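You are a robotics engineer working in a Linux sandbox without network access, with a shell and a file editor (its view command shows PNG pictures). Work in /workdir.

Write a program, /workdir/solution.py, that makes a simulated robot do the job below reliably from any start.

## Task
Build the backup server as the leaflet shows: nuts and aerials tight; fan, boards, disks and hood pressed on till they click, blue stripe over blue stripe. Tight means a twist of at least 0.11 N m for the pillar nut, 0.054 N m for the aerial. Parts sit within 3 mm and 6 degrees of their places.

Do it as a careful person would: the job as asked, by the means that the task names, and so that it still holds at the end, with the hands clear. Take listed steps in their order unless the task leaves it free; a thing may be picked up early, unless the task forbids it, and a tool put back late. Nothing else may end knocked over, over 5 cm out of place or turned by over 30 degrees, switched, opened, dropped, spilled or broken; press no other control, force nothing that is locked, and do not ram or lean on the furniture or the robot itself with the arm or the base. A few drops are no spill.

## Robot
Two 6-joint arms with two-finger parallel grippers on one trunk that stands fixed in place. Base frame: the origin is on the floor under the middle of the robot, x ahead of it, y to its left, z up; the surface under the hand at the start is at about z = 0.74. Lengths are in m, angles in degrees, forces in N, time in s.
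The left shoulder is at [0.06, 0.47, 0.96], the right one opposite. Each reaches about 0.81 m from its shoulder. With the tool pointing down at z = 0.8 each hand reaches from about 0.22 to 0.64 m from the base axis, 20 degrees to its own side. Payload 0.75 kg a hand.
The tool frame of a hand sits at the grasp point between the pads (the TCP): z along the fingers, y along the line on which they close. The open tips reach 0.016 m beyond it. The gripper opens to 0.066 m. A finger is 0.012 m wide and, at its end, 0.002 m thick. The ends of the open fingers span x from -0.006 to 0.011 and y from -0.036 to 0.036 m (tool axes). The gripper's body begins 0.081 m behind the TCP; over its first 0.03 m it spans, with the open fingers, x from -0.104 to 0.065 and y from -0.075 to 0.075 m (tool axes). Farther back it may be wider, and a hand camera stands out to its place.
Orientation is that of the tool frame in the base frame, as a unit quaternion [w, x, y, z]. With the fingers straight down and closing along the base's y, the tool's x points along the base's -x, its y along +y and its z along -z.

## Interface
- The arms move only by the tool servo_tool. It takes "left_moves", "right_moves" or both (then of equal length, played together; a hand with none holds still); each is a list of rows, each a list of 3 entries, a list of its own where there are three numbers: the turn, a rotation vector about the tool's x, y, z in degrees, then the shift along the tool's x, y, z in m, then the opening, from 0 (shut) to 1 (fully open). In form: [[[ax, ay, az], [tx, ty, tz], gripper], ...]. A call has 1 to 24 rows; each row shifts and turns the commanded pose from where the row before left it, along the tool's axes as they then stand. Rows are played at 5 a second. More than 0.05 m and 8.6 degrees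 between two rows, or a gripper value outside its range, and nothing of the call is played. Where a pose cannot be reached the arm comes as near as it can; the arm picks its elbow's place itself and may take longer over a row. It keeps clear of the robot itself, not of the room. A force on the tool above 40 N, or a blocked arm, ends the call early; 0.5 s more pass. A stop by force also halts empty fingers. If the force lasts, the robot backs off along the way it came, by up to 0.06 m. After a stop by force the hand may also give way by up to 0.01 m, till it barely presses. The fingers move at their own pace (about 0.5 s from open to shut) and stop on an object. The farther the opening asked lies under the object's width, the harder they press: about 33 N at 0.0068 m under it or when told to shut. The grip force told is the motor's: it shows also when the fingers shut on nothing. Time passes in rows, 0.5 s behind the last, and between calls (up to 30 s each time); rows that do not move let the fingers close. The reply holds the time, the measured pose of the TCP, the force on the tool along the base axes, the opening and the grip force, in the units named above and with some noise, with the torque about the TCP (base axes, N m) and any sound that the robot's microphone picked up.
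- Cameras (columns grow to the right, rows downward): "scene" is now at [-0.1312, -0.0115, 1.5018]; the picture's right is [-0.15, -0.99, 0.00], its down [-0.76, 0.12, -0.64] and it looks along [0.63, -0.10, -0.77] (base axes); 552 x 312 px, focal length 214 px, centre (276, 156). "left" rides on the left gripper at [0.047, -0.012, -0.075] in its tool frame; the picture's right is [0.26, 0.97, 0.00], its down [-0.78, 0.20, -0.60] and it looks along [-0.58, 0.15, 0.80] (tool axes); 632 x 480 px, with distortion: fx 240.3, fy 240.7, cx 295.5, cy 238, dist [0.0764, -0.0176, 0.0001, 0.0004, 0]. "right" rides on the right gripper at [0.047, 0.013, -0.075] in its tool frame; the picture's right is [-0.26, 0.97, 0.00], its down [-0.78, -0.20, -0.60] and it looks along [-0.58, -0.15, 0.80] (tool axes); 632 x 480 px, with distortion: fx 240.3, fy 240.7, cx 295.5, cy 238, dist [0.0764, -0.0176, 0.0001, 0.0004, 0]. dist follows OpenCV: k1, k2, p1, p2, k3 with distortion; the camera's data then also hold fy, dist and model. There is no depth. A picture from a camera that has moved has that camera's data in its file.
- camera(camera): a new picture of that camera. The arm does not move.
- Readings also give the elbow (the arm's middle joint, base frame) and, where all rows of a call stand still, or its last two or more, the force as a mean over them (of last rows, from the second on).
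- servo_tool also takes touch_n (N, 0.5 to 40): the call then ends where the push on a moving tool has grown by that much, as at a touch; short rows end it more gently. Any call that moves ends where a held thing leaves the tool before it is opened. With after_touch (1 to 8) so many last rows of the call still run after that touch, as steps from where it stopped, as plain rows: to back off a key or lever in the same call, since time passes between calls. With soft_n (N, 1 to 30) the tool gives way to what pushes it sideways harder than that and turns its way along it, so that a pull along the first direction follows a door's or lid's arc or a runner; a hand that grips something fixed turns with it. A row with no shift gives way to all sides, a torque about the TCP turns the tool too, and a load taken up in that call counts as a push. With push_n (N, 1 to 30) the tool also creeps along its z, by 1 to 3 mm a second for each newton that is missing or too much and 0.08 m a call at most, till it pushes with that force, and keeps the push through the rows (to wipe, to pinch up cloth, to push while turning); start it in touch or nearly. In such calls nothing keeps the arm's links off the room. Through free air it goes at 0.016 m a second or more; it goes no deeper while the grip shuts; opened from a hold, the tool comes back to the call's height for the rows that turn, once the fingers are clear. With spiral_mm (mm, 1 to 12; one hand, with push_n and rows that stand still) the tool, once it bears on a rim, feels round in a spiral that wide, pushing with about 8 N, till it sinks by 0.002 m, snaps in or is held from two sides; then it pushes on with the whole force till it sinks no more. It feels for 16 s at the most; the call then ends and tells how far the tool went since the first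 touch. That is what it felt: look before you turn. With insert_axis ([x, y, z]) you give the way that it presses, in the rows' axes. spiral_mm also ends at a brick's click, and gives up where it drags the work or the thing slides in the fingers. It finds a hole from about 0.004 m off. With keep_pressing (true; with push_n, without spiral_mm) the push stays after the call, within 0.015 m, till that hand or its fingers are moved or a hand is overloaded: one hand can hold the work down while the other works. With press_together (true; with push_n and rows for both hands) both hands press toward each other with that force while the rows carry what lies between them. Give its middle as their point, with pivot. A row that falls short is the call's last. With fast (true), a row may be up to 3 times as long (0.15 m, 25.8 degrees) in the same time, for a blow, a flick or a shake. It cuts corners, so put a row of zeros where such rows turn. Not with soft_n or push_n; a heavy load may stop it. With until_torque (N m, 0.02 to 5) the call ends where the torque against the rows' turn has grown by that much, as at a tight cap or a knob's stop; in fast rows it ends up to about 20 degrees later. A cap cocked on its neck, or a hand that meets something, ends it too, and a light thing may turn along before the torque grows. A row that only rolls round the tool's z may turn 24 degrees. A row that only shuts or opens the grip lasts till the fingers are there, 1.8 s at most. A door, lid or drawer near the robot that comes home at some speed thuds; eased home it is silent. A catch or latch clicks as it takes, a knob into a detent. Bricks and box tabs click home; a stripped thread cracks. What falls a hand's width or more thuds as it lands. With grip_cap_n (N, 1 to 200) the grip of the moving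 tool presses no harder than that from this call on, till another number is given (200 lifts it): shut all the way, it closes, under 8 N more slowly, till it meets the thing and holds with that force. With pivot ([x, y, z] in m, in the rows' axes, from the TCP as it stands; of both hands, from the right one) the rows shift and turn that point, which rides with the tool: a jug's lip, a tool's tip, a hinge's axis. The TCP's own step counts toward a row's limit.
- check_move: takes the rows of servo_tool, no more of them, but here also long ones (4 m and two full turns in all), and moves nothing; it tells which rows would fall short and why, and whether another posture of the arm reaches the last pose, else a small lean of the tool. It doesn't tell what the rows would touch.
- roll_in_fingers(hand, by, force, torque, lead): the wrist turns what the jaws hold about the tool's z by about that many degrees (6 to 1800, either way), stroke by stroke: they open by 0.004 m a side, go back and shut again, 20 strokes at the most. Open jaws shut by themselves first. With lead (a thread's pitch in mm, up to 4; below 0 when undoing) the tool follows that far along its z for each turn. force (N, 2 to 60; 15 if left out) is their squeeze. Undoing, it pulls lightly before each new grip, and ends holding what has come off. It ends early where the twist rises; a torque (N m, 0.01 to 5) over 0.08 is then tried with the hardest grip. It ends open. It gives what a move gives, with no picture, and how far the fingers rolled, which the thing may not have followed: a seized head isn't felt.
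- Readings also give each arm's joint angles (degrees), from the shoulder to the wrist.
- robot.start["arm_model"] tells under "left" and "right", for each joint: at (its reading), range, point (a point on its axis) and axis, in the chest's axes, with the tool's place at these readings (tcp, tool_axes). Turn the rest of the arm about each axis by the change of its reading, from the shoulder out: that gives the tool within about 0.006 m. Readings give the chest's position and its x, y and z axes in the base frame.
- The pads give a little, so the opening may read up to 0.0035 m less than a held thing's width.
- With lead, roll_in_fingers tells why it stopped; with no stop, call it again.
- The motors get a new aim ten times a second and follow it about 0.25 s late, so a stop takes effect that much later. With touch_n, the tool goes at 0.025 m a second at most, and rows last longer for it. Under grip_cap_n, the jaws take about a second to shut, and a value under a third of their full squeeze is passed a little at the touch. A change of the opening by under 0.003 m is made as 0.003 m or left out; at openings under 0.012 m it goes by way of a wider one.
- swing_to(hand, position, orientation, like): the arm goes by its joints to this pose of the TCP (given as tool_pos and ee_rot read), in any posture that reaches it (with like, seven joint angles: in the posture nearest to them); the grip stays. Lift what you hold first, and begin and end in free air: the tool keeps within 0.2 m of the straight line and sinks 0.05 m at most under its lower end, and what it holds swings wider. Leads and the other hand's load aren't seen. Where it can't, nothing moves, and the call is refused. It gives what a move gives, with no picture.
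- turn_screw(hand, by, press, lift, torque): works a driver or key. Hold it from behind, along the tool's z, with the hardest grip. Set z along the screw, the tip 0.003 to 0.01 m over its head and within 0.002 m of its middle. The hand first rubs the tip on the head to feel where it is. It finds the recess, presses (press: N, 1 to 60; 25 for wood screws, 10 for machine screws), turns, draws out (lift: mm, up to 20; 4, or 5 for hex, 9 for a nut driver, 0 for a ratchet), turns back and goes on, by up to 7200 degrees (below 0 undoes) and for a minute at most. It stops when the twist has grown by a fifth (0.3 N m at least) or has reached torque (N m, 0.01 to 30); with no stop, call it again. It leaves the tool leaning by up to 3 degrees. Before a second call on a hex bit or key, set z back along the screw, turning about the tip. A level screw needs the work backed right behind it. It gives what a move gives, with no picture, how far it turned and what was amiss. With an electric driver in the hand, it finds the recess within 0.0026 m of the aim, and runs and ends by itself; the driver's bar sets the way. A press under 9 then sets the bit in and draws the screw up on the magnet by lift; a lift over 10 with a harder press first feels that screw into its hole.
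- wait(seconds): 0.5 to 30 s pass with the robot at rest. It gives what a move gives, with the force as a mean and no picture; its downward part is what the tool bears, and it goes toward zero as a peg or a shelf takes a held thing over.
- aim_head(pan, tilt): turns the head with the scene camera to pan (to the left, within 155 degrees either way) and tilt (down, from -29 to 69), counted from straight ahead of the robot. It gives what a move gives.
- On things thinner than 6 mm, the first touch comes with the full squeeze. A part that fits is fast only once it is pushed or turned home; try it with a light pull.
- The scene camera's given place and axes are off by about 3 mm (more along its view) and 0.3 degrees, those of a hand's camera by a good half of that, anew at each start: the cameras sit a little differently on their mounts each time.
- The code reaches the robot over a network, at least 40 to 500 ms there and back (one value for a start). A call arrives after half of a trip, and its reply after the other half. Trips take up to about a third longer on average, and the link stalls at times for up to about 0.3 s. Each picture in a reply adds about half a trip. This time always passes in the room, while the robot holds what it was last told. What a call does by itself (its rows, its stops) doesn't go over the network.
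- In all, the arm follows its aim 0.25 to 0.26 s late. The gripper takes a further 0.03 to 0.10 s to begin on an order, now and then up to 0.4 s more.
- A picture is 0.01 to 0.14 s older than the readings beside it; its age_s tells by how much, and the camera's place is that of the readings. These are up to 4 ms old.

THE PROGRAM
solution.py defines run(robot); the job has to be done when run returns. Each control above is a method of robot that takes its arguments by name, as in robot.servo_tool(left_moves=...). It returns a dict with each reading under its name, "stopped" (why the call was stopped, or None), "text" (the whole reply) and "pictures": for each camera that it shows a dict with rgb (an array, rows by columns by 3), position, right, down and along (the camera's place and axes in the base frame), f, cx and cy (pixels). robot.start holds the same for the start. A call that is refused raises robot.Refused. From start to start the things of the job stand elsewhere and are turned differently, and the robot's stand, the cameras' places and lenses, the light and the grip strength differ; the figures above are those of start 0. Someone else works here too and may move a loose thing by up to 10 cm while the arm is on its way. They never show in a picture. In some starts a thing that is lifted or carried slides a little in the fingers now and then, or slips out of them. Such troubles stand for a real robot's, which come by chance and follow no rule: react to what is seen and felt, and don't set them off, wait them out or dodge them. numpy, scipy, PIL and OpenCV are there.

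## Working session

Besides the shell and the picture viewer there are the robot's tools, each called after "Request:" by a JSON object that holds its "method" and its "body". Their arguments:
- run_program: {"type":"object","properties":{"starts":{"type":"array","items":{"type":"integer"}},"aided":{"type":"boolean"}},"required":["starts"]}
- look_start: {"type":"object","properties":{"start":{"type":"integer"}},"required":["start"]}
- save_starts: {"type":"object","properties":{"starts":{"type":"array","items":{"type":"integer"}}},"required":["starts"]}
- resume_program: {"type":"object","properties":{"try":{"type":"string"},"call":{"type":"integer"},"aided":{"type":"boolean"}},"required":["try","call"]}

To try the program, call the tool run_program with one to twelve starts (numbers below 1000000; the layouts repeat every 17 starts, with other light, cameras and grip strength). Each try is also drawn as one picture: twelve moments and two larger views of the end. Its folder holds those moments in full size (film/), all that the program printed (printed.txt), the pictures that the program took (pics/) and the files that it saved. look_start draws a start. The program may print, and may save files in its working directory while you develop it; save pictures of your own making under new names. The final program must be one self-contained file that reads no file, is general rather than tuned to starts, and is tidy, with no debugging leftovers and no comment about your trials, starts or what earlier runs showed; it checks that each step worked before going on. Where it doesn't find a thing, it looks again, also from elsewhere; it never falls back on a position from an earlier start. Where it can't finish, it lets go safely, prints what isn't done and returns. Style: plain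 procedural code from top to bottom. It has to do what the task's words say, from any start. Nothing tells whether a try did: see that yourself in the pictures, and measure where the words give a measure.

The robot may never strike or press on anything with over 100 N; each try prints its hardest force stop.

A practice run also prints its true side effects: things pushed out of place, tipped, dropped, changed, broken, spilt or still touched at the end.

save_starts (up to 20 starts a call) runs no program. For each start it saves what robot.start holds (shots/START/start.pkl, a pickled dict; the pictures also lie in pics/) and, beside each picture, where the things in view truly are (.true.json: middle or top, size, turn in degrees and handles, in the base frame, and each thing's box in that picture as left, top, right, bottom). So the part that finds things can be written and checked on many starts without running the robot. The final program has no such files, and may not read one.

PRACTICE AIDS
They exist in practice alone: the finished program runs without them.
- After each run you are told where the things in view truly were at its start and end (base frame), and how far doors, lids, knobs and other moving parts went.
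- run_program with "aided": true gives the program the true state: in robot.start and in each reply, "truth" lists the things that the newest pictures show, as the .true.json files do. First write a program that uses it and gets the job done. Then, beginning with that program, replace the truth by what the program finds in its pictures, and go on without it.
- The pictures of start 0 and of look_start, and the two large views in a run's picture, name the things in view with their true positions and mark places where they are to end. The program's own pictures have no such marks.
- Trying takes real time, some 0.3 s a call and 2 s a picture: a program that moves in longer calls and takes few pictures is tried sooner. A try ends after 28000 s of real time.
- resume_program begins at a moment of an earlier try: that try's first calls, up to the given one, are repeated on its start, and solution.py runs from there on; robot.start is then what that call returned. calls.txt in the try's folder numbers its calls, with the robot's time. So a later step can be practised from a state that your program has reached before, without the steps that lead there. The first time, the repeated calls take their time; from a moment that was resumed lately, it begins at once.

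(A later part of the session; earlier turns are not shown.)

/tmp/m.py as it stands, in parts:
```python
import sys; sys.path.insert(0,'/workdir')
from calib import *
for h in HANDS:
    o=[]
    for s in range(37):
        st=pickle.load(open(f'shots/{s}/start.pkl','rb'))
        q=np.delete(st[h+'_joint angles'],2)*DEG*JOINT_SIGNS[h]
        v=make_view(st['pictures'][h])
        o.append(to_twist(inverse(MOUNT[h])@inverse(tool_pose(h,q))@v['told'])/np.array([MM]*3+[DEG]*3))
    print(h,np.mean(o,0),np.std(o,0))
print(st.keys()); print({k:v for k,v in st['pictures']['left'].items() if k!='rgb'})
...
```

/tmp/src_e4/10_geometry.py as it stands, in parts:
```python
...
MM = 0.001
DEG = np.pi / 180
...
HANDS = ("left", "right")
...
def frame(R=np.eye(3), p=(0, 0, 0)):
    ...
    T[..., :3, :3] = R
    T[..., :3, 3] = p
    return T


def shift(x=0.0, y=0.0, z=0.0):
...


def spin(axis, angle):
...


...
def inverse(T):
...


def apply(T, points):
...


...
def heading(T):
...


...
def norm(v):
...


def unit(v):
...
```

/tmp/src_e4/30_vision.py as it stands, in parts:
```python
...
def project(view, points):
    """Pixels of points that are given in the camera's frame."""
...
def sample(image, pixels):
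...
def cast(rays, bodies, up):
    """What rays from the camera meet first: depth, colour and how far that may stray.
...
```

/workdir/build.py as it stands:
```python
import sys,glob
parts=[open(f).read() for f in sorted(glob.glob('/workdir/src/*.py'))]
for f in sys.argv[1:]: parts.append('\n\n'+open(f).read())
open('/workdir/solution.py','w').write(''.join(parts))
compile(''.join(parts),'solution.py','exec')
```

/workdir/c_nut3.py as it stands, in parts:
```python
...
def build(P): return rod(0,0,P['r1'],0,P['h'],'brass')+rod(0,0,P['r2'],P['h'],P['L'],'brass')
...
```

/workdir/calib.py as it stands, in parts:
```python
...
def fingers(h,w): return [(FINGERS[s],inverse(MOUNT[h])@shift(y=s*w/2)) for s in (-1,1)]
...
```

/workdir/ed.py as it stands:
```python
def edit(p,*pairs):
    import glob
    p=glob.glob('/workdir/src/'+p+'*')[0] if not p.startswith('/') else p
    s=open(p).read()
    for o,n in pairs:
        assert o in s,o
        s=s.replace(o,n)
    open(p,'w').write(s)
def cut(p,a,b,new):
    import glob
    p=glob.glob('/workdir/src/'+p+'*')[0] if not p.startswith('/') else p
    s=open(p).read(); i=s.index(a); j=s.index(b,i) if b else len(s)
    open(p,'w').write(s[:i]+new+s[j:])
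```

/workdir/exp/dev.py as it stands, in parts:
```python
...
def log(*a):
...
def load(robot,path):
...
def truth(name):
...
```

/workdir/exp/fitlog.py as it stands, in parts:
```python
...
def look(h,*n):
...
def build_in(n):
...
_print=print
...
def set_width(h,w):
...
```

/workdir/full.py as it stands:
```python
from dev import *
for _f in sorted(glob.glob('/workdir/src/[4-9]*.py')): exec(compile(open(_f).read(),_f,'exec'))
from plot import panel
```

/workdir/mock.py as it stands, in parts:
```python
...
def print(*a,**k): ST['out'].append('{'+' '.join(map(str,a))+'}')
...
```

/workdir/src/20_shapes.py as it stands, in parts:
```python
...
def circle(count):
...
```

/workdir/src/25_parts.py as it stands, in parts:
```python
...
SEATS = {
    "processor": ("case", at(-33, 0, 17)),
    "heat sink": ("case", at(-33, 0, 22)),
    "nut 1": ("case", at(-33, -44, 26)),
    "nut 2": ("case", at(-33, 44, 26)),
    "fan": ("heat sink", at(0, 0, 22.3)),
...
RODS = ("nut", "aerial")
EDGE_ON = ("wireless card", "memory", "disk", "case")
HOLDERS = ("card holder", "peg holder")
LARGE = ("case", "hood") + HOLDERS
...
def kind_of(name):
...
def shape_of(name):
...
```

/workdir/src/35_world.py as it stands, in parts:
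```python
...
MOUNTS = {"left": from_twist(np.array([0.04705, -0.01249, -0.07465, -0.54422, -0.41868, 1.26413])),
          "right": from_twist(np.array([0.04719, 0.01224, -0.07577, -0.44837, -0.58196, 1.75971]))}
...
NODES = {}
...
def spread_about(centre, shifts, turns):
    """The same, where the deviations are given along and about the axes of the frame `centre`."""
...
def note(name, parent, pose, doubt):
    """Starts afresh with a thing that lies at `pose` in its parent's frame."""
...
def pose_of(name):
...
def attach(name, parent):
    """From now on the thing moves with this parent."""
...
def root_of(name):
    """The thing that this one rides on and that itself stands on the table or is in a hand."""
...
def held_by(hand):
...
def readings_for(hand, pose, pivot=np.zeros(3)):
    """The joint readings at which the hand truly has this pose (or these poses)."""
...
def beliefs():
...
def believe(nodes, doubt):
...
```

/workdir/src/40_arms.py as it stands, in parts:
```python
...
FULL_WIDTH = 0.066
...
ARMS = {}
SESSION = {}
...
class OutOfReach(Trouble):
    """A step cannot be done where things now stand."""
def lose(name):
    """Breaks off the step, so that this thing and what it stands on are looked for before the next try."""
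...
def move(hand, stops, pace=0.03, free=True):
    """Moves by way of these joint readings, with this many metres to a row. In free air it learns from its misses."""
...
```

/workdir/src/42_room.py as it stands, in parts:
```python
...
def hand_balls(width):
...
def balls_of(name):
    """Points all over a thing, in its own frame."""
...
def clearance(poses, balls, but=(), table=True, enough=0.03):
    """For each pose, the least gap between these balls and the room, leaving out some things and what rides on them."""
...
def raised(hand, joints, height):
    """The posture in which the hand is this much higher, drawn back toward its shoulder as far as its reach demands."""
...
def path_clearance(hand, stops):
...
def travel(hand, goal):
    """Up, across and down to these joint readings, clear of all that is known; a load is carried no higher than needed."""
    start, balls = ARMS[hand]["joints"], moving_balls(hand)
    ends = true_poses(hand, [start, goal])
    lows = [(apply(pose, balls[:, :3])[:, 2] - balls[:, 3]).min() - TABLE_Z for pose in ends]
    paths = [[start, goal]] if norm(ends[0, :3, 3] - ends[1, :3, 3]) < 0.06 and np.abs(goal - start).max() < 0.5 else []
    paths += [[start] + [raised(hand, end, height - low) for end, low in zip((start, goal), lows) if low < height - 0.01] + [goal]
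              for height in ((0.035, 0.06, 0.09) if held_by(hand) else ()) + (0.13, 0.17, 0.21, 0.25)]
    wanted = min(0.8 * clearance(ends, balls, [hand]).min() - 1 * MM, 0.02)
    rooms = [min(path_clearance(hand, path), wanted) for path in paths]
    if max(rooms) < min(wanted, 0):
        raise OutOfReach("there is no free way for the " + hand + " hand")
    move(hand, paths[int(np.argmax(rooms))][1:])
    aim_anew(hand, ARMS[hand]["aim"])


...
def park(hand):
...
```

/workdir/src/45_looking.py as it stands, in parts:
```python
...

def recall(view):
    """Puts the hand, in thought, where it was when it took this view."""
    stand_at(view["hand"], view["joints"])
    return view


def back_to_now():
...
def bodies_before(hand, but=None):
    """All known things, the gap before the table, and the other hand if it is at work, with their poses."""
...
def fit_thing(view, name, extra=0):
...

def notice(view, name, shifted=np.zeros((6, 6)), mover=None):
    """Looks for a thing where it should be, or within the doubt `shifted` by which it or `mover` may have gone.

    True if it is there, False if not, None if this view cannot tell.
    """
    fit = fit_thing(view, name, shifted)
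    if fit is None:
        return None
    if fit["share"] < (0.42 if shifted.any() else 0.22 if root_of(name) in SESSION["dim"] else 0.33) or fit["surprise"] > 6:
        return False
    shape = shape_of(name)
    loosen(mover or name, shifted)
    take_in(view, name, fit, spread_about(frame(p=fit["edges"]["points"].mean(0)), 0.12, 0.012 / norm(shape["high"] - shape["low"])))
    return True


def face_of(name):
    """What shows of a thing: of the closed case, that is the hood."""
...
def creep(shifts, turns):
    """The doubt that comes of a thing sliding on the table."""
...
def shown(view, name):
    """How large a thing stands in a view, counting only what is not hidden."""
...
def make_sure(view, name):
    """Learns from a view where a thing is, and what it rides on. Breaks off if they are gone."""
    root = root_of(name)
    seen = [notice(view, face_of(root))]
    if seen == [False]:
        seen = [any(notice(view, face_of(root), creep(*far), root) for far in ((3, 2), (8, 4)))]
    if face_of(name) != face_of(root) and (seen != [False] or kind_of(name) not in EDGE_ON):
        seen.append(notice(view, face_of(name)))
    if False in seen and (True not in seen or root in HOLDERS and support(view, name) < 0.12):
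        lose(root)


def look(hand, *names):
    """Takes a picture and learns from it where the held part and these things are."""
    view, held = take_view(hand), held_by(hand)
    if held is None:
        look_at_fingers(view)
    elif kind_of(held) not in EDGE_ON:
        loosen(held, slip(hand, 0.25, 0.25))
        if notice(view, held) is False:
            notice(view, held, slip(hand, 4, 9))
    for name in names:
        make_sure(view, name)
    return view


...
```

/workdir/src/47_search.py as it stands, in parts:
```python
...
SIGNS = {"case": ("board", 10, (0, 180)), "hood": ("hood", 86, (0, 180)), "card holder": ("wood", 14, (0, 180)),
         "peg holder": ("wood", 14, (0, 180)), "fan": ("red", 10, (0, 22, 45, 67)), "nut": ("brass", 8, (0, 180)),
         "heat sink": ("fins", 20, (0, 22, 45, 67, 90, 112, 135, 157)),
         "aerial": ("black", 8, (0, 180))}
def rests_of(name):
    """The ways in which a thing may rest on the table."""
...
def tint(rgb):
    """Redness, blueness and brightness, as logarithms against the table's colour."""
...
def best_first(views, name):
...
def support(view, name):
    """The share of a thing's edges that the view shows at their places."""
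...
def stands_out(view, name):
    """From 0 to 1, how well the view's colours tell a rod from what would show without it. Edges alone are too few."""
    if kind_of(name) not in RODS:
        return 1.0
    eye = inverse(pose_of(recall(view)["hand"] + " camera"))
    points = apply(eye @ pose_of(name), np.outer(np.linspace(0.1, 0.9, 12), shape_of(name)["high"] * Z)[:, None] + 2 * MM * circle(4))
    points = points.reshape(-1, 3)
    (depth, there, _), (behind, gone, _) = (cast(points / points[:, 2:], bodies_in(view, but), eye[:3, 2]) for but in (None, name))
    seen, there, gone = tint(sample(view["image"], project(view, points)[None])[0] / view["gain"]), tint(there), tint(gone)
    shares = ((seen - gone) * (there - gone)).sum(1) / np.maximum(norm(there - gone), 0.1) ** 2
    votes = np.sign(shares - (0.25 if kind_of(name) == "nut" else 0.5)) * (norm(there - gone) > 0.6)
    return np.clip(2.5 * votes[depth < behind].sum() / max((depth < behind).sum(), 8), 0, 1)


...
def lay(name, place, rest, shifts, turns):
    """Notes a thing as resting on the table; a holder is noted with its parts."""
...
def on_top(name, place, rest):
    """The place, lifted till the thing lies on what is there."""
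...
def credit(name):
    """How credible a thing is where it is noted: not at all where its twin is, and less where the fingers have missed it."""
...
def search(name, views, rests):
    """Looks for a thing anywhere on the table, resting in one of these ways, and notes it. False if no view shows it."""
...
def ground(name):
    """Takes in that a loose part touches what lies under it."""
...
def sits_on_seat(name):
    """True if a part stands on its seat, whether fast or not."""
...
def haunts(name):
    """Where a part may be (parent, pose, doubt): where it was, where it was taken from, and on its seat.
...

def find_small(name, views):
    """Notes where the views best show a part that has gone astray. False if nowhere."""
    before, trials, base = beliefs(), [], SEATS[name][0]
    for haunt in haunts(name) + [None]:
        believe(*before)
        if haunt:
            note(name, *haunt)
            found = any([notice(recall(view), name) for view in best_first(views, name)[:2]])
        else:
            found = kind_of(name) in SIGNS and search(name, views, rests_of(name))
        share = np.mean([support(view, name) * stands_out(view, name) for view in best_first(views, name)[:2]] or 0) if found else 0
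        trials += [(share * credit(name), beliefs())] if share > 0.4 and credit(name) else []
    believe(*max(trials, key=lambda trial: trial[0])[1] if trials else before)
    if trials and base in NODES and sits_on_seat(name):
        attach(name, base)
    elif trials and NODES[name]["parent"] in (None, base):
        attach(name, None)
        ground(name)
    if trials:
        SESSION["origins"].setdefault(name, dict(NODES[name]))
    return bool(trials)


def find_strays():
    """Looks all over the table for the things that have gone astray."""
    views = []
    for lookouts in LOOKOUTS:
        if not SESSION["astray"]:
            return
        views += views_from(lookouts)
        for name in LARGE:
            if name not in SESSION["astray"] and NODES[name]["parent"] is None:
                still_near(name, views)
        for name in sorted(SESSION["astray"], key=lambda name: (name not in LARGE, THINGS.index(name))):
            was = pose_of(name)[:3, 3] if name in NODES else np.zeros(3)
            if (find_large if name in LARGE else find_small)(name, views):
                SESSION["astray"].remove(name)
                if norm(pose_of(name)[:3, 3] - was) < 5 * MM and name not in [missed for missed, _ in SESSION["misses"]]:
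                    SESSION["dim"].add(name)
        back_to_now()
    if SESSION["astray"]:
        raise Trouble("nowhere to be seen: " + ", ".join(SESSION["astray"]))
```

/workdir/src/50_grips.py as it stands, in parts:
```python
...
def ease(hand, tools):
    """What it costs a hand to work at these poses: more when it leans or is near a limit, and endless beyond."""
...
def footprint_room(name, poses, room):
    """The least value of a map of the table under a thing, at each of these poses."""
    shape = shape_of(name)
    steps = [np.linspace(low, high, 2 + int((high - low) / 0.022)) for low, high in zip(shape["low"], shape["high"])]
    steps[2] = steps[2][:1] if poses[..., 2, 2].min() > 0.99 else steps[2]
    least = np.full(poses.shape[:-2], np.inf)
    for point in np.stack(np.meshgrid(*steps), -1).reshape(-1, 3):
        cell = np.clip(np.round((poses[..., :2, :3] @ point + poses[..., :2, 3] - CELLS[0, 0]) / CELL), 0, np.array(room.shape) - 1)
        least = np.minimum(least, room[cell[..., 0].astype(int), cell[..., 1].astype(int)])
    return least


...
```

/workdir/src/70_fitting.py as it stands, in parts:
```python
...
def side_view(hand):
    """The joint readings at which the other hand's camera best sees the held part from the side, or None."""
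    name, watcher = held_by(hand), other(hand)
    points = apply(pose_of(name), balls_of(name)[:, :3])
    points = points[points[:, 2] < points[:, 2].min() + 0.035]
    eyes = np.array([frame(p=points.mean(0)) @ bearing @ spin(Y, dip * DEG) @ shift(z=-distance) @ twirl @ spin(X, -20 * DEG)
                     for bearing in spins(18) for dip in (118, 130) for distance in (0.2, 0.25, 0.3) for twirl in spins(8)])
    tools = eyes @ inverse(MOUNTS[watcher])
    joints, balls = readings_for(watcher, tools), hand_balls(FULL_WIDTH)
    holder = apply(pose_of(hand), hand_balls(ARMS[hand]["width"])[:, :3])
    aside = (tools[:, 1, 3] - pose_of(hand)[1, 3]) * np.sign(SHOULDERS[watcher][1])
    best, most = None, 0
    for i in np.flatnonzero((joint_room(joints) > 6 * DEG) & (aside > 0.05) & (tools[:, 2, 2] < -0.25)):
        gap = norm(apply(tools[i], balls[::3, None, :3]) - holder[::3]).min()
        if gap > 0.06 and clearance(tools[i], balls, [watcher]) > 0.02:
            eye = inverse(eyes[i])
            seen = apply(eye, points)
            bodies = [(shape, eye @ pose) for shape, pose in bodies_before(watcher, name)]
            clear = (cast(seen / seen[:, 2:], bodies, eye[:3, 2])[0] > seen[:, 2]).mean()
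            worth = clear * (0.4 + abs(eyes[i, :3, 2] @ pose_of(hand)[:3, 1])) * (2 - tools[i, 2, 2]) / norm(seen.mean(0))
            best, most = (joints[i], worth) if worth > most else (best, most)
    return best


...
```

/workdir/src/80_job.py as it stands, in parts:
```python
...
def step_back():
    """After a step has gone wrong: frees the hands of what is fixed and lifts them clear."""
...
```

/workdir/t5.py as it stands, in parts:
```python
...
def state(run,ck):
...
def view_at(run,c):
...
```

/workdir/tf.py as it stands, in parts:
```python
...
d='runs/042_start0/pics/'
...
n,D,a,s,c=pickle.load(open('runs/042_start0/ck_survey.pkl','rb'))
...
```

```bash
cd /workdir && sed -n 1,84p src/25_parts.py; python3 m.py 063_start153 3 0.66 216 252 293 329 368 408
```

```text
# ---------------------------------------------------------------- the parts, in mm, from the middle of their underside

SIDES = (-1, 1)


def case_solids():
    solids = block(0, 0, 98.5, 73.5, 2.3, 8.7, "black") + fence(0, 0, 94.6, 69.6, 2.2, 8.7, 21.3, "black")
    solids += block(0, 0, 92.4, 67.4, 8, 12.3, "board", 0) + block(0, -73.5, 30, 0.2, 5, 8.5, "blue")
    solids += block(-33, 0, 22.15, 22.15, 12.3, 16.9, "black") + block(-33, 0, 15.15, 15.15, 16.8, 17, "gold")
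    for i in SIDES:
        for j in SIDES:
            solids += block(-33 + i * 20.9, j * 16.2, 1.25, 6, 17, 19.9, "black", 0)
            solids += block(-33 + i * 16.2, j * 20.9, 6, 1.25, 17, 19.9, "black", 0)
        solids += rod(-33, i * 44, 4.3, 12.3, 21.6, "brass", 0) + rod(-33, i * 44, 1.6, 21.6, 32.6, "steel")
    solids += fence(-68.1, -55, 17.85, 4.85, 2.55, 12.3, 19.5, "blue")
    for memory, disk in ((-79, 45), (13, 77)):
        solids += fence(memory, 0, 4.8, 37.7, 2.5, 12.3, 19.5, "white") + fence(disk, 0, 7.85, 53.2, 2.5, 12.3, 29.5, "black")
    return solids


def hood_solids():
    solids = block(0, 0, 98.5, 73.5, 0, 86, "hood") + block(0, 0, 39.15, 7.1, 86, 103.4, "grey")
    for i in SIDES:
        solids += rod(i * 75, 52, 5, 86, 88.9, "brass", 0.4) + rod(i * 75, 52, 2.7, 88.9, 94.9, "brass")
    for x in np.linspace(-81.8, -16.75, 16):
        solids += block(x, -38.5, 1.05, 20.85, 86, 86.05, "grey", 0.25)
    return solids


def sink_solids():
    solids = block(0, 0, 23.2, 23.8, 0, 22, "fins")
    for x in np.linspace(-22.3, 22.3, 13):
        solids += block(x, 0, 0.9, 23.8, 22, 22.3, "steel", 0.15)
    for j in SIDES:
        solids += block(0, j * 24.7, 23, 0.8, 22.3, 25.9, "steel") + block(0, j * 37.6, 7.65, 14, 0, 4, "steel")
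        solids += rod(0, j * 44, 2.85, 4, 4.05, "grey")
    return solids


def card_holder_solids():
    solids = block(0, 0, 45, 132.5, 0, 14, "wood") + fence(0, -112.6, 20, 6.6, 4, 14, 20.6, "wood")
    for i in SIDES:
        solids += fence(i * 22.2, -49.2, 6.6, 40.15, 4, 14, 20.6, "wood") + fence(i * 22.2, 68.3, 9.5, 55.1, 4, 14, 27.3, "wood")
    return solids


def peg_holder_solids():
    return (block(0, 0, 115, 25, 0, 14, "wood") + block(-87, 0, 12, 12, 14, 22, "wood", 0)
            + [s for x in (-39.5, 5.5, 50.5, 95.5) for s in rod(x, 0, 1.7, 14, 22, "wood", 0)])


def memory_solids():
    return block(0, 0, 0.85, 35, 0, 30, "green") + [s for y in (-25.7, -8.57, 8.57, 25.7)
                                                    for s in block(0, y, 2.1, 6.45, 7.2, 26.9, "chip")]


SHAPES = {kind: make_shape(solids) for kind, solids in {
    "case": case_solids(),
    "shaded case": (block(0, 0, 98.5, 73.5, 2.3, 8.7, "dark") + block(0, 0, 94.6, 69.6, 8.7, 21.3, "dark")
                    + block(0, -73.5, 30, 0.2, 5, 8.5, "blue")),
    "hood": hood_solids(),
    "heat sink": sink_solids(),
    "card holder": card_holder_solids(),
    "peg holder": peg_holder_solids(),
    "memory": memory_solids(),
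    "processor": block(0, 0, 19, 19, 0.4, 1, "board") + block(0, 0, 16, 16, 1, 4.7, "lid"),
    "fan": block(0, 0, 23, 23, 0, 12, "grey") + rod(0, 0, 20.9, 12, 12.05, "red", 0.5),
    "nut": rod(0, 0, 4.5, 0.2, 22.5, "brass") + rod(0, 0, 7.4, 22.5, 33.6, "brass"),
    "wireless card": block(0, 0, 15, 0.8, 0, 32, "azure") + block(0, 0, 11.2, 1.8, 7, 28.5, "steel"),
    "disk": block(0, 0, 5, 50, 0, 70, "steel") + block(0, 0, 5.05, 40.5, 52.7, 64.1, "red", 0.5),
    "aerial": rod(0, 0, 6.8, 0, 20.5, "black") + rod(0, 0, 6.25, 20.5, 84.3, "black", taper=0.63),
}.items()}


def at(x, y, z):
    return shift(x * MM, y * MM, z * MM)


# Where the holders keep their parts, and where the leaflet puts each part: (on what, where).
STORES = {
    "processor": ("peg holder", at(-87.3, 0, 21.2)),
    "aerial 1": ("peg holder", at(50.5, 0, 14)),
```

View /workdir/v/a.png

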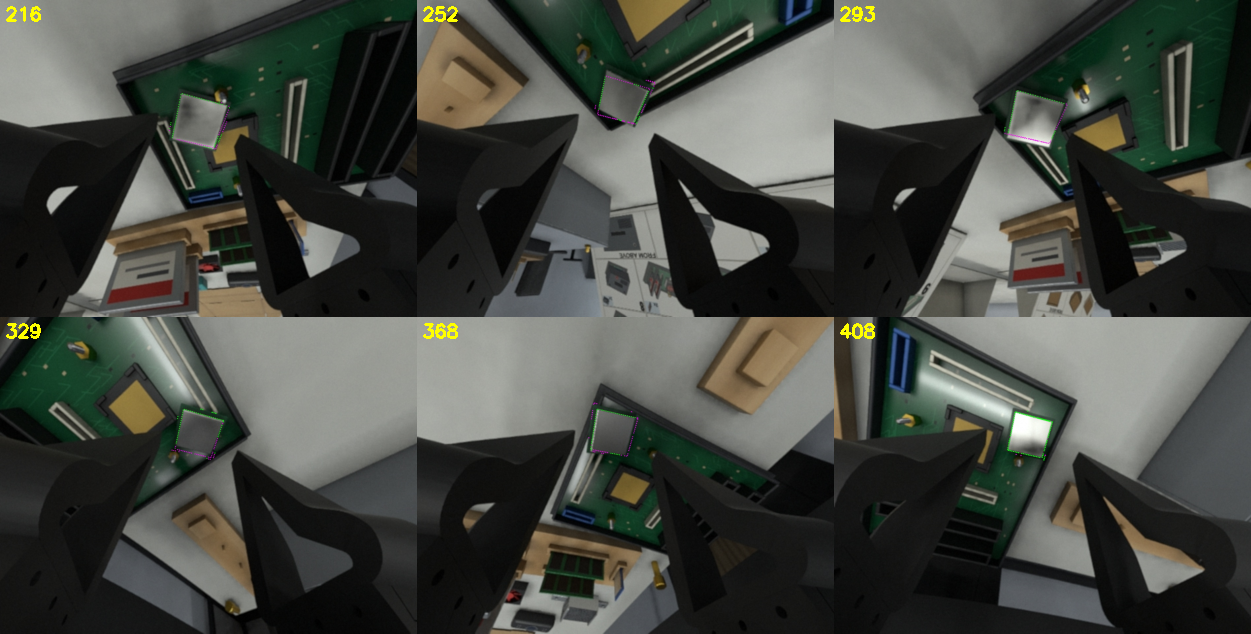

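```bash
cd /workdir && cat src/35_world.py
```

```text
# ---------------------------------------------------------------- what is known of the room

# Hands, cameras and things hang in one tree of frames. One Kalman filter holds the doubt about all of them,
# and about the offsets of the joints, by which a hand truly lies some degrees from where it is read.

MOUNTS = {"left": from_twist(np.array([0.04705, -0.01249, -0.07465, -0.54422, -0.41868, 1.26413])),
          "right": from_twist(np.array([0.04719, 0.01224, -0.07577, -0.44837, -0.58196, 1.75971]))}
STATES = [hand + part for hand in HANDS for part in ("", " joints", " camera")] + list(THINGS)
SLOT = {name: slice(6 * i, 6 * i + 6) for i, name in enumerate(STATES)}
DOUBT = np.zeros((6 * len(STATES), 6 * len(STATES)))
NODES = {}


def spread(shifts, turns):
    """The covariance of a twist, from its deviations in mm and degrees."""
    return np.diag(np.r_[np.ones(3) * shifts * MM, np.ones(3) * turns * DEG] ** 2)


def spread_about(centre, shifts, turns):
    """The same, where the deviations are given along and about the axes of the frame `centre`."""
    return adjoint(centre) @ spread(shifts, turns) @ adjoint(centre).T


WOBBLE = spread(0.9, 0.3)
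MOUNT_DOUBT = spread((1.2, 1.2, 2.3), 0.22)
OFFSETS_DOUBT = np.diag((np.array([1.2, 0.5, 0.5, 2.5, 2.0, 2.5]) * DEG) ** 2)


def note(name, parent, pose, doubt):
    """Starts afresh with a thing that lies at `pose` in its parent's frame."""
    NODES[name] = dict(parent=parent, pose=pose)
    DOUBT[SLOT[name]] = DOUBT[:, SLOT[name]] = 0
    loosen(name, doubt)


def loosen(name, doubt):
    DOUBT[SLOT[name], SLOT[name]] += doubt


def pose_of(name):
    if name is None:
        return np.eye(4)
    node = NODES[name]
    if name in HANDS:
        return tool_pose(name, node["joints"] + node["offsets"]) @ node["pose"]
    return pose_of(node["parent"]) @ node["pose"]


def between(base, name):
    return inverse(pose_of(base)) @ pose_of(name)


def sway(name):
    """How the filter's states move a frame, as a twist in that frame."""
    slope = np.zeros((6, len(DOUBT)))
    if name is None:
        return slope
    node = NODES[name]
    if name in HANDS:
        slope[:, SLOT[name + " joints"]] = np.kron(np.eye(2), pose_of(name)[:3, :3].T) @ jacobian(name, node["joints"] + node["offsets"])
    else:
        slope = adjoint(inverse(node["pose"])) @ sway(node["parent"])
    slope[:, SLOT[name]] += np.eye(6)
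    return slope


def sway_between(base, name):
    return sway(name) - adjoint(between(name, base)) @ sway(base)


def doubt_between(base, name):
    slope = sway_between(base, name)
    return slope @ DOUBT @ slope.T


def learn(base, name, told, pull):
    """Takes in a measure of one frame from another: its information matrix, and that times the twist measured."""
    slope = sway_between(base, name)
    gain = DOUBT @ slope.T @ np.linalg.inv(np.eye(6) + told @ slope @ DOUBT @ slope.T)
    change = gain @ pull
    DOUBT[:] -= gain @ told @ slope @ DOUBT
    DOUBT[:] = (DOUBT + DOUBT.T) / 2
    for key, node in NODES.items():
        node["pose"] = node["pose"] @ from_twist(change[SLOT[key]])
    for hand in HANDS:
        NODES[hand]["offsets"] = NODES[hand]["offsets"] + change[SLOT[hand + " joints"]]


def insist(base, name, pose, doubt):
    """Takes in that a thing lies at `pose` in the frame of `base`, give or take `doubt`."""
    told = np.linalg.inv(doubt)
    learn(base, name, told, told @ to_twist(between(name, base) @ pose))


def attach(name, parent):
    """From now on the thing moves with this parent."""
    change = np.eye(len(DOUBT))
    change[SLOT[name]] = sway_between(parent, name)
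    DOUBT[:] = change @ DOUBT @ change.T
    NODES[name].update(pose=between(parent, name), parent=parent)


def reframe(name, offset):
    """Moves a thing's frame by this offset, with its doubt."""
    change = np.eye(len(DOUBT))
    change[SLOT[name], SLOT[name]] = adjoint(inverse(offset))
    DOUBT[:] = change @ DOUBT @ change.T
    NODES[name]["pose"] = NODES[name]["pose"] @ offset


def rides_on(name, base):
    return name == base or (name in NODES and rides_on(NODES[name]["parent"], base))


def root_of(name):
    """The thing that this one rides on and that itself stands on the table or is in a hand."""
    parent = NODES[name]["parent"]
    return root_of(parent) if parent in THINGS else name


def in_place(name):
    return name in NODES and NODES[name]["parent"] == SEATS[name][0]


def held_by(hand):
    return next((name for name in THINGS if name in NODES and NODES[name]["parent"] == hand), None)


def holder_of(name):
    return next((hand for hand in HANDS if held_by(hand) == name), None)


def other(hand):
    return HANDS[1 - HANDS.index(hand)]


def stand_at(hand, joints):
    """Notes new joint readings. The farther the hand has gone, the less its small stray is still the same."""
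    node = NODES[hand]
    gone = norm(to_twist(inverse(tool_pose(hand, node["joints"])) @ tool_pose(hand, joints)) * (1, 1, 1, 0.12, 0.12, 0.12))
    kept = np.exp(-(gone / 0.2) ** 1.5)
    DOUBT[SLOT[hand]] *= kept
    DOUBT[:, SLOT[hand]] *= kept
    loosen(hand, (1 - kept ** 2) * WOBBLE)
    node.update(joints=joints, pose=from_twist(kept * to_twist(node["pose"])))


def readings_for(hand, pose, pivot=np.zeros(3)):
    """The joint readings at which the hand truly has this pose (or these poses)."""
    return joints_for(hand, within_reach(hand, pose @ inverse(NODES[hand]["pose"]), pivot)) - NODES[hand]["offsets"]


def beliefs():
    return {name: dict(node) for name, node in NODES.items()}, DOUBT.copy()


def believe(nodes, doubt):
    NODES.clear()
    NODES.update({name: dict(node) for name, node in nodes.items()})
    DOUBT[:] = doubt


def note_hands():
    NODES.clear()
    for hand in HANDS:
        note(hand, None, np.eye(4), WOBBLE)
        note(hand + " camera", hand, MOUNTS[hand], MOUNT_DOUBT)
        NODES[hand].update(joints=np.zeros(6), offsets=np.zeros(6))
        DOUBT[SLOT[hand + " joints"]] = DOUBT[:, SLOT[hand + " joints"]] = 0
        loosen(hand + " joints", OFFSETS_DOUBT)
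```

```bash
cd /workdir && grep -h "MISSED" runs/05[5-9]*/log.txt runs/06*/log.txt | sed 's/F \[.*\] w/w/' | awk '{print $3,$4,$5,$6,$7,$8}' | sort | uniq -c; grep -h "see case True" runs/06[03]*/log.txt | awk '{print int($6*20)/20}' | sort -n | uniq -c;  cat src/10_geometry.py | grep -A2 "^def " | grep -v '^--' | grep "def "; grep -n "^def \|^[A-Z_]* =" src/15_kinematics.py
```

```text
      1 aerial 1 wanted 13.6 w 0.0
      1 aerial 2 wanted 13.6 w 0.0
      1 nut 1 wanted 14.8 w 0.0
      4 processor wanted 38.0 w 0.0 sq
      3 processor wanted 38.0 w 44.3 sq
      1 processor wanted 38.0 w 7.2 sq
      3 0.3
     19 0.35
     28 0.4
     59 0.45
    123 0.5
    166 0.55
    240 0.6
    249 0.65
    276 0.7
    119 0.75
     26 0.8
      1 0.85
      1 0.9
def turn(axis, angle):
def frame(R=np.eye(3), p=(0, 0, 0)):
def shift(x=0.0, y=0.0, z=0.0):
def spin(axis, angle):
def flat(x, y, yaw, z=TABLE_Z):
def above(pose, height):
def inverse(T):
def apply(T, points):
def from_twist(v):
def to_twist(T):
def adjoint(T):
def heading(T):
def wrap(angle):
def norm(v):
def unit(v):
5:SHOULDERS = {"left": np.array([0.06, 0.47, 0.96]), "right": np.array([0.06, -0.47, 0.96])}
6:JOINT_SIGNS = {"left": np.array([-1, 1, 1, -1, 1, -1]), "right": np.ones(6)}
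7:JOINT_AXES = (Z, Y, Y, Z, Y, Z)
8:LINKS = ((0, 0, 0), (0, 0, 0), (0.0595, 0, 0.3), (0, 0, 0.3), (0, 0, 0), (0, 0, 0))
10:JOINT_LOW = np.array([-150, -70, 33, -125, 12, -168]) * DEG
11:JOINT_HIGH = np.array([150, 68, 160, 125, 120, 168]) * DEG
12:STIFFNESS = np.array([43, 265, 227, 42, 45, 10.4])
14:DOWN = np.diag([-1.0, 1, -1])
17:def joint_frames(hand, joints):
24:def tool_pose(hand, joints):
28:def jacobian(hand, joints):
36:def joints_for(hand, pose):
48:def within_reach(hand, pose, pivot=np.zeros(3)):
58:def joint_room(joints):
```

```bash
cd /workdir && cat > e1.py <<'EOF'
from ed import *
edit('45',('''def notice(view, name, shifted=np.zeros((6, 6)), mover=None):
    """Looks for a thing where it should be, or within the doubt `shifted` by which it or `mover` may have gone.

    True if it is there, False if not, None if this view cannot tell.
    """
    fit = fit_thing(view, name, shifted)
    if fit is None:
        return None
    if fit["share"] < (0.42 if shifted.any() else 0.22 if root_of(name) in SESSION["dim"] else 0.33) or fit["surprise"] > 6:
        return False
''','''def notice(view, name, shifted=np.zeros((6, 6)), mover=None, least=0.42):
    """Looks for a thing where it should be, or within the doubt `shifted` by which it or `mover` may have gone.

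    Gives the share of its edges that show: 0 if it is not there, None if this view cannot tell.
    """
    fit = fit_thing(view, name, shifted)
    if fit is None:
        return None
    if fit["share"] < (least if shifted.any() else 0.22 if root_of(name) in SESSION["dim"] else 0.33) or fit["surprise"] > 6:
        return 0
'''),('''0.012 / norm(shape["high"] - shape["low"])))
    return True
''','''0.012 / norm(shape["high"] - shape["low"])))
    return fit["share"]
'''),('''    root = root_of(name)
    seen = [notice(view, face_of(root))]
    if seen == [False]:
        seen = [any(notice(view, face_of(root), creep(*far), root) for far in ((3, 2), (8, 4)))]
    if face_of(name) != face_of(root) and (seen != [False] or kind_of(name) not in EDGE_ON):
        seen.append(notice(view, face_of(name)))
    if False in seen and (True not in seen or root in HOLDERS and support(view, name) < 0.12):
        lose(root)''','''    root = root_of(name)
    face = face_of(root)
    share = notice(view, face)
    for far in ((3, 2), (8, 4)):
        share = notice(view, face, creep(*far), root) or 0 if share == 0 else share
    if root in LARGE and share and share < 0.5:
        notice(view, face, creep(10, 0.3), root, share + 0.12)
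    seen = [share] + ([notice(view, face_of(name))] if face_of(name) != face and (share != 0 or kind_of(name) not in EDGE_ON) else [])
    if 0 in seen and (not any(seen) or root in HOLDERS and support(view, name) < 0.12):
        lose(root)'''),('''        if notice(view, held) is False:''','''        if notice(view, held) == 0:'''))
edit('42',('''    rooms = [min(path_clearance(hand, path), wanted) for path in paths]
    if max(rooms) < min(wanted, 0):
        raise OutOfReach("there is no free way for the " + hand + " hand")
    move(hand, paths[int(np.argmax(rooms))][1:])''','''    rooms = np.minimum([path_clearance(hand, [start] + leg + [goal]) for leg in legs], wanted)
    best = np.argmax(rooms + 0.2 * np.minimum([path_clearance(hand, leg) for leg in legs], 0.015))
    if rooms[best] < min(wanted, 0):
        raise OutOfReach("there is no free way for the " + hand + " hand")
    move(hand, [stop for stop in legs[best] if stop is not start and stop is not goal] + [goal])'''),
('''    paths = [[start, goal]] if norm(ends[0, :3, 3] - ends[1, :3, 3]) < 0.06 and np.abs(goal - start).max() < 0.5 else []
    paths += [[start] + [raised(hand, end, height - low) for end, low in zip((start, goal), lows) if low < height - 0.01] + [goal]
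              for height in''','''    legs = [[start, goal]] if norm(ends[0, :3, 3] - ends[1, :3, 3]) < 0.06 and np.abs(goal - start).max() < 0.5 else []
    legs += [[raised(hand, end, height - low) if low < height - 0.01 else end for end, low in zip((start, goal), lows)]
             for height in'''))
edit('50',('''poses[..., 2, 2].min() > 0.99''','''poses[..., 2, 2].min(initial=1) > 0.99'''))
EOF
PYTHONPATH=. python3 e1.py; sed -n '/^def travel/,/^def rise/p' src/42_room.py
cat > t15.py <<'EOF'
from t5 import *
import full
state('063_start145','done_memory_1')
T0=pose_of('case')
for c in (613,617,621):
    v=view_at('063_start145',c); make_sure(v,'case'); T=pose_of('case'); print(c,T[:3,3]/MM,heading(T)/DEG,fit_thing(v,'case')['share'])
EOF
python3 t15.py
```

```text
def travel(hand, goal):
    """Up, across and down to these joint readings, clear of all that is known; a load is carried no higher than needed."""
    start, balls = ARMS[hand]["joints"], moving_balls(hand)
    ends = true_poses(hand, [start, goal])
    lows = [(apply(pose, balls[:, :3])[:, 2] - balls[:, 3]).min() - TABLE_Z for pose in ends]
    legs = [[start, goal]] if norm(ends[0, :3, 3] - ends[1, :3, 3]) < 0.06 and np.abs(goal - start).max() < 0.5 else []
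    legs += [[raised(hand, end, height - low) if low < height - 0.01 else end for end, low in zip((start, goal), lows)]
             for height in ((0.035, 0.06, 0.09) if held_by(hand) else ()) + (0.13, 0.17, 0.21, 0.25)]
    wanted = min(0.8 * clearance(ends, balls, [hand]).min() - 1 * MM, 0.02)
    rooms = np.minimum([path_clearance(hand, [start] + leg + [goal]) for leg in legs], wanted)
    best = np.argmax(rooms + 0.2 * np.minimum([path_clearance(hand, leg) for leg in legs], 0.015))
    if rooms[best] < min(wanted, 0):
        raise OutOfReach("there is no free way for the " + hand + " hand")
    move(hand, [stop for stop in legs[best] if stop is not start and stop is not goal] + [goal])
    aim_anew(hand, ARMS[hand]["aim"])


def rise(hand, height):
613 [375.5  77.  740.2] -105.87442932125911 0.6618332881116658
617 [375.8  77.3 740.2] -105.7659941847065 0.5773910337712999
621 [375.9  77.1 740.2] -105.7820512593041 0.5830343334595681
```

```bash
cd /workdir && cat > e1.py <<'EOF'
from ed import *
edit('42',('''    best = np.argmax(rooms + 0.2 * np.minimum([path_clearance(hand, leg) for leg in legs], 0.015))
    if rooms[best] < min(wanted, 0):
        raise OutOfReach("there is no free way for the " + hand + " hand")
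''','''    if rooms.max() < min(wanted, 0):
        raise OutOfReach("there is no free way for the " + hand + " hand")
    best = np.argmax((rooms >= min(wanted, 0)) + rooms + 0.2 * np.minimum([path_clearance(hand, leg) for leg in legs], 0.015))
'''))
edit('70',('''    eyes = np.array([frame(p=points.mean(0)) @ bearing @ spin(Y, dip * DEG) @ shift(z=-distance) @ twirl @ spin(X, -20 * DEG)
                     for bearing in spins(18) for dip in (118, 130) for distance in (0.2, 0.25, 0.3) for twirl in spins(8)])
''','''    eyes = eyes_on(points.mean(0), (118, 130), (0.2, 0.25, 0.3))
'''))
edit('45',('''def recall(view):''','''def eyes_on(point, dips, distances):
    """Camera poses all round a point, from which it shows clear of the fingers. Dips count in degrees from straight up."""
    return np.array([frame(p=point) @ bearing @ spin(Y, dip * DEG) @ shift(z=-distance) @ twirl @ spin(X, -20 * DEG)
                     for bearing in spins(18) for dip in dips for distance in distances for twirl in spins(8)])


def recall(view):'''))
cut('47','def find_small(name, views):','def find_strays():','''def evidence(name, views):
    """How well these views bear out a part where it is noted."""
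    return np.mean([support(view, name) * stands_out(view, name) for view in views] or 0)


def sightings(name, views):
    """What the views suggest about a part that has gone astray, as scores with beliefs, the best first."""
    before, trials = beliefs(), []
    for haunt in haunts(name) + [None]:
        if haunt:
            note(name, *haunt)
            found = any([notice(recall(view), name) for view in best_first(views, name)[:2]])
        else:
            found = kind_of(name) in SIGNS and search(name, views, rests_of(name))
        trials += [(evidence(name, best_first(views, name)[:2]) * credit(name), beliefs())] if found else []
        believe(*before)
    rest = rests_of(name)[0]
    for places in likely_places(name, views, rest, 2) if kind_of(name) in SIGNS else ():
        lay(name, on_top(name, places[0], rest), rest, 4, 9)
        trials.append((0.3 * credit(name), beliefs()))
        believe(*before)
    return sorted([trial for trial in trials if trial[0] > 0.2], key=lambda trial: -trial[0])


def middle_of(name):
    return frame(p=(shape_of(name)["low"] + shape_of(name)["high"]) / 2)


def close_views(name):
    """Looks at a loose part from near by, from three sides."""
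    back_to_now()
    point, views = (pose_of(name) @ middle_of(name))[:3, 3], []
    eyes = eyes_on(point, (140, 155), (0.15, 0.2))
    rays, bodies = eyes[:, :3, 3] - point, [(shape, shift(*-point) @ pose) for shape, pose in bodies_before("left", name)]
    costs = 8 * norm(rays) + 3 * (cast(rays, bodies, Z)[0] < 1) + np.zeros((2, 1))
    for h, hand in enumerate(HANDS):
        tools = eyes @ inverse(MOUNTS[hand])
        costs[h] += ease(hand, tools) + np.where((clearance(tools, hand_balls(FULL_WIDTH)) < 0.025) | bool(held_by(hand)), np.inf, 0)
    while len(views) < 3 and np.isfinite(costs.min()):
        h, i = np.unravel_index(costs.argmin(), costs.shape)
        park(HANDS[1 - h])
        set_width(HANDS[h], FULL_WIDTH)
        travel(HANDS[h], readings_for(HANDS[h], eyes[i] @ inverse(MOUNTS[HANDS[h]])))
        views.append(look(HANDS[h]))
        for thing in LARGE:
            if shown(views[-1], face_of(thing)) > 1:
                notice(views[-1], face_of(thing))
        costs += 2 * np.exp(-(norm(unit(rays) - unit(rays[i])) / 0.6) ** 2)
    return views


def tumbles(name):
    """Ways in which a part may lie about its present middle: a rod along any axis, anything else tilted."""
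    middle, is_rod = middle_of(name), kind_of(name) in RODS
    swings = [bearing @ spin(Y, tilt * DEG) @ inverse(bearing) for tilt in np.arange(0, 181 if is_rod else 46, 22.5 if is_rod else 15)
              for bearing in spins(1 + int(14 * np.sin(tilt * DEG)))]
    twirls = spin(Z, np.array([0] if is_rod else [0, 22, 45, 67] + [90, 112, 135, 157] * (name == "heat sink")) * DEG)
    return (pose_of(name) @ middle @ np.array(swings)[:, None] @ twirls @ inverse(middle)).reshape(-1, 4, 4)


def examine(name, views):
    """Finds from close views how a part lies that may have landed on something. False if they do not bear it out."""
    before, trials, doubt = beliefs(), [], spread_about(middle_of(name), 4, 7)
    for pose in tumbles(name) if views else ():
        note(name, None, pose, doubt)
        fit = fit_thing(recall(views[0]), name)
        trials += [(fit["share"], pose_of(views[0]["hand"] + " camera") @ fit["pose"])] if fit else []
    results = []
    for _, pose in sorted(trials, key=lambda trial: -trial[0])[:12]:
        believe(*before)
        note(name, None, pose, doubt)
        for view in views:
            notice(recall(view), name)
        results.append((evidence(name, views), beliefs()))
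    score, belief = max(results, key=lambda result: result[0], default=(0, before))
    believe(*belief)
    return score > 0.3


def find_small(name, views):
    """Notes where a part is that has gone astray. False if it is nowhere to be seen."""
    before, base = beliefs(), SEATS[name][0]
    for score, belief in sightings(name, views)[:3]:
        believe(*belief)
        seated = base in NODES and sits_on_seat(name)
        if not seated and NODES[name]["parent"] in (None, base):
            attach(name, None)
            ground(name)
        place = pose_of(name)[:3, 3]
        plain = seated or NODES[name]["parent"] or clearance(pose_of(name), balls_of(name), [name], table=False) > 5 * MM
        if score > 0.4 and plain or kind_of(name) not in EDGE_ON and credit(name) > 0.7 and examine(name, close_views(name)):
            if base in NODES and sits_on_seat(name):
                attach(name, base)
            SESSION["origins"].setdefault(name, dict(NODES[name]))
            return True
        SESSION["misses"].append((name, place))
    believe(*before)
    return False


''')
edit('47',('''    """From 0 to 1, how well the view's colours tell a rod from what would show without it. Edges alone are too few."""
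    if kind_of(name) not in RODS:
        return 1.0
    eye = inverse(pose_of(recall(view)["hand"] + " camera"))
''','''    """From 0 to 1, how well the view's colours bear out a rod, which has too few edges, or the processor's grey lid."""
    eye = inverse(pose_of(recall(view)["hand"] + " camera"))
    if name == "processor":
        lid = project(view, apply(eye @ pose_of(name), 10 * MM * circle(8) + shape_of(name)["high"] * Z))
        return min(1.5 * (norm(tint(sample(view["image"], lid[None])[0] / view["gain"])[:, :2]) < 0.25).mean(), 1)
    if kind_of(name) not in RODS:
        return 1.0
'''))
EOF
PYTHONPATH=. python3 e1.py; grep -n "def circle" -A3 src/*.py; cat >> exp/dev.py <<'EOF'
_close_views=close_views
def close_views(n):
    log('close_views',n,np.round((pose_of(n)@middle_of(n))[:3,3]/MM)); vs=_close_views(n)
    pickle.dump((n,beliefs(),{h:dict(ARMS[h]) for h in HANDS},{k:v for k,v in SESSION.items() if k!='robot'},[{k:v for k,v in w.items() if k in ('rgb','told','focal','centre','dist','gain','hand','width','joints','call')} for w in vs],_TRUTH.get('now')),open('close_%d.pkl'%_N[0],'wb')); return vs
_examine=examine
def examine(n,vs):
    SESSION['quiet']=True; t=time.time(); r=_examine(n,vs); SESSION['quiet']=False
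    log('EXAMINED',n,r,'%.0fs'%(time.time()-t),'evidence %.2f'%evidence(n,vs),'tilt %.0f'%(np.arccos(pose_of(n)[2,2])/DEG),truth(n)); return r
EOF
cat > exp/r1.py <<'EOF'
def run(robot):
    import os
    run_,ck,name=RES
    load(robot,'/workdir/runs/%s/ck_%s.pkl'%(run_,ck)); MAXSET[0]=4
    try:
        step_back(); build_in(name)
    except RuntimeError as e: _print('ABORT',e)
EOF
cat > res.sh <<'EOF'
#!/bin/bash
# res.sh RUN CK NAME : build a resume of one part from a checkpoint
echo "RES=('$1','$2','$3')" > exp/r0.py
python3 build.py exp/dev.py exp/fitlog.py exp/r0.py exp/r1.py
grep "CHECKPOINT ${2//_/ } " runs/$1/log.txt
EOF
chmod +x res.sh; ./res.sh 063_start153 setback1 processor
```

```text
src/20_shapes.py:48:def circle(count):
src/20_shapes.py-49-    angles = np.arange(count) * 2 * np.pi / count
src/20_shapes.py-50-    return np.c_[np.cos(angles), np.sin(angles), np.zeros(count)]
src/20_shapes.py-51-
[178] CHECKPOINT setback1 call 178
```

Request:
{"method": "resume_program", "body": {"try": "063_start153", "call": 178, "aided": true}}

```text
start 153: the program ran to its end; ended at 615 s after 169 calls; force stops 0; side effects: none; picture: runs/064_start153/film.png
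truly, at the start (base frame, m): server case middle [0.513, -0.009, 0.757], turned -96.0 degrees; processor middle [0.313, -0.097, 0.764], turned -91.0 degrees; heat sink middle [0.309, 0.056, 0.753], turned -94.0 degrees; pillar nut middle [0.382, -0.076, 0.747], turned 24.0 degrees; pillar nut middle [0.234, -0.302, 0.747], turned -164.0 degrees; cooling fan middle [0.331, -0.012, 0.746], turned -92.0 degrees; memory module middle [0.359, 0.196, 0.769], turned -85.0 degrees; memory module middle [0.363, 0.153, 0.769], turned -85.0 degrees; wireless card middle [0.298, 0.17, 0.77], turned -85.0 degrees; hard disk middle [0.476, 0.206, 0.789], turned -85.0 degrees; hard disk middle [0.479, 0.162, 0.789], turned -85.0 degrees; server hood middle [0.461, -0.218, 0.792], turned -2.0 degrees; aerial middle [0.312, -0.234, 0.796], turned -91.0 degrees; aerial middle [0.311, -0.279, 0.796], turned -91.0 degrees; slotted holder middle [0.41, 0.178, 0.754], turned -85.0 degrees; peg holder middle [0.312, -0.184, 0.751], turned -91.0 degrees
truly, at the end (base frame, m): server case middle [0.315, 0.036, 0.757], turned 179.0 degrees; processor middle [0.348, 0.036, 0.76], turned -1.0 degrees; heat sink middle [0.312, 0.297, 0.753], turned -90.0 degrees; pillar nut middle [0.241, 0.153, 0.757], turned 74.0 degrees; pillar nut middle [0.234, -0.302, 0.747], turned -164.0 degrees; cooling fan middle [0.432, 0.294, 0.746], turned 180.0 degrees; memory module middle [0.359, 0.196, 0.769], turned -85.0 degrees; memory module middle [0.363, 0.153, 0.769], turned -85.0 degrees; wireless card middle [0.298, 0.17, 0.77], turned -85.0 degrees; hard disk middle [0.476, 0.206, 0.789], turned -85.0 degrees; hard disk middle [0.479, 0.162, 0.789], turned -85.0 degrees; server hood middle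 [0.461, -0.218, 0.792], turned -2.0 degrees; aerial middle [0.312, -0.234, 0.796], turned -91.0 degrees; aerial middle [0.311, -0.279, 0.796], turned -91.0 degrees; slotted holder middle [0.41, 0.178, 0.754], turned -85.0 degrees; peg holder middle [0.312, -0.184, 0.751], turned -91.0 degrees
truly, parts that move: brown pizza box left front ear turns from 90 (shut) to 0 (open) degrees: -0 at the start, -0 to -0 on the way, -0 at the end; brown pizza box inner wall turns from 90 (shut) to 0 (open) degrees: -0 at the start, -0 to -0 on the way, -0 at the end
[245] Setback with the processor: the processor is not where it was
```

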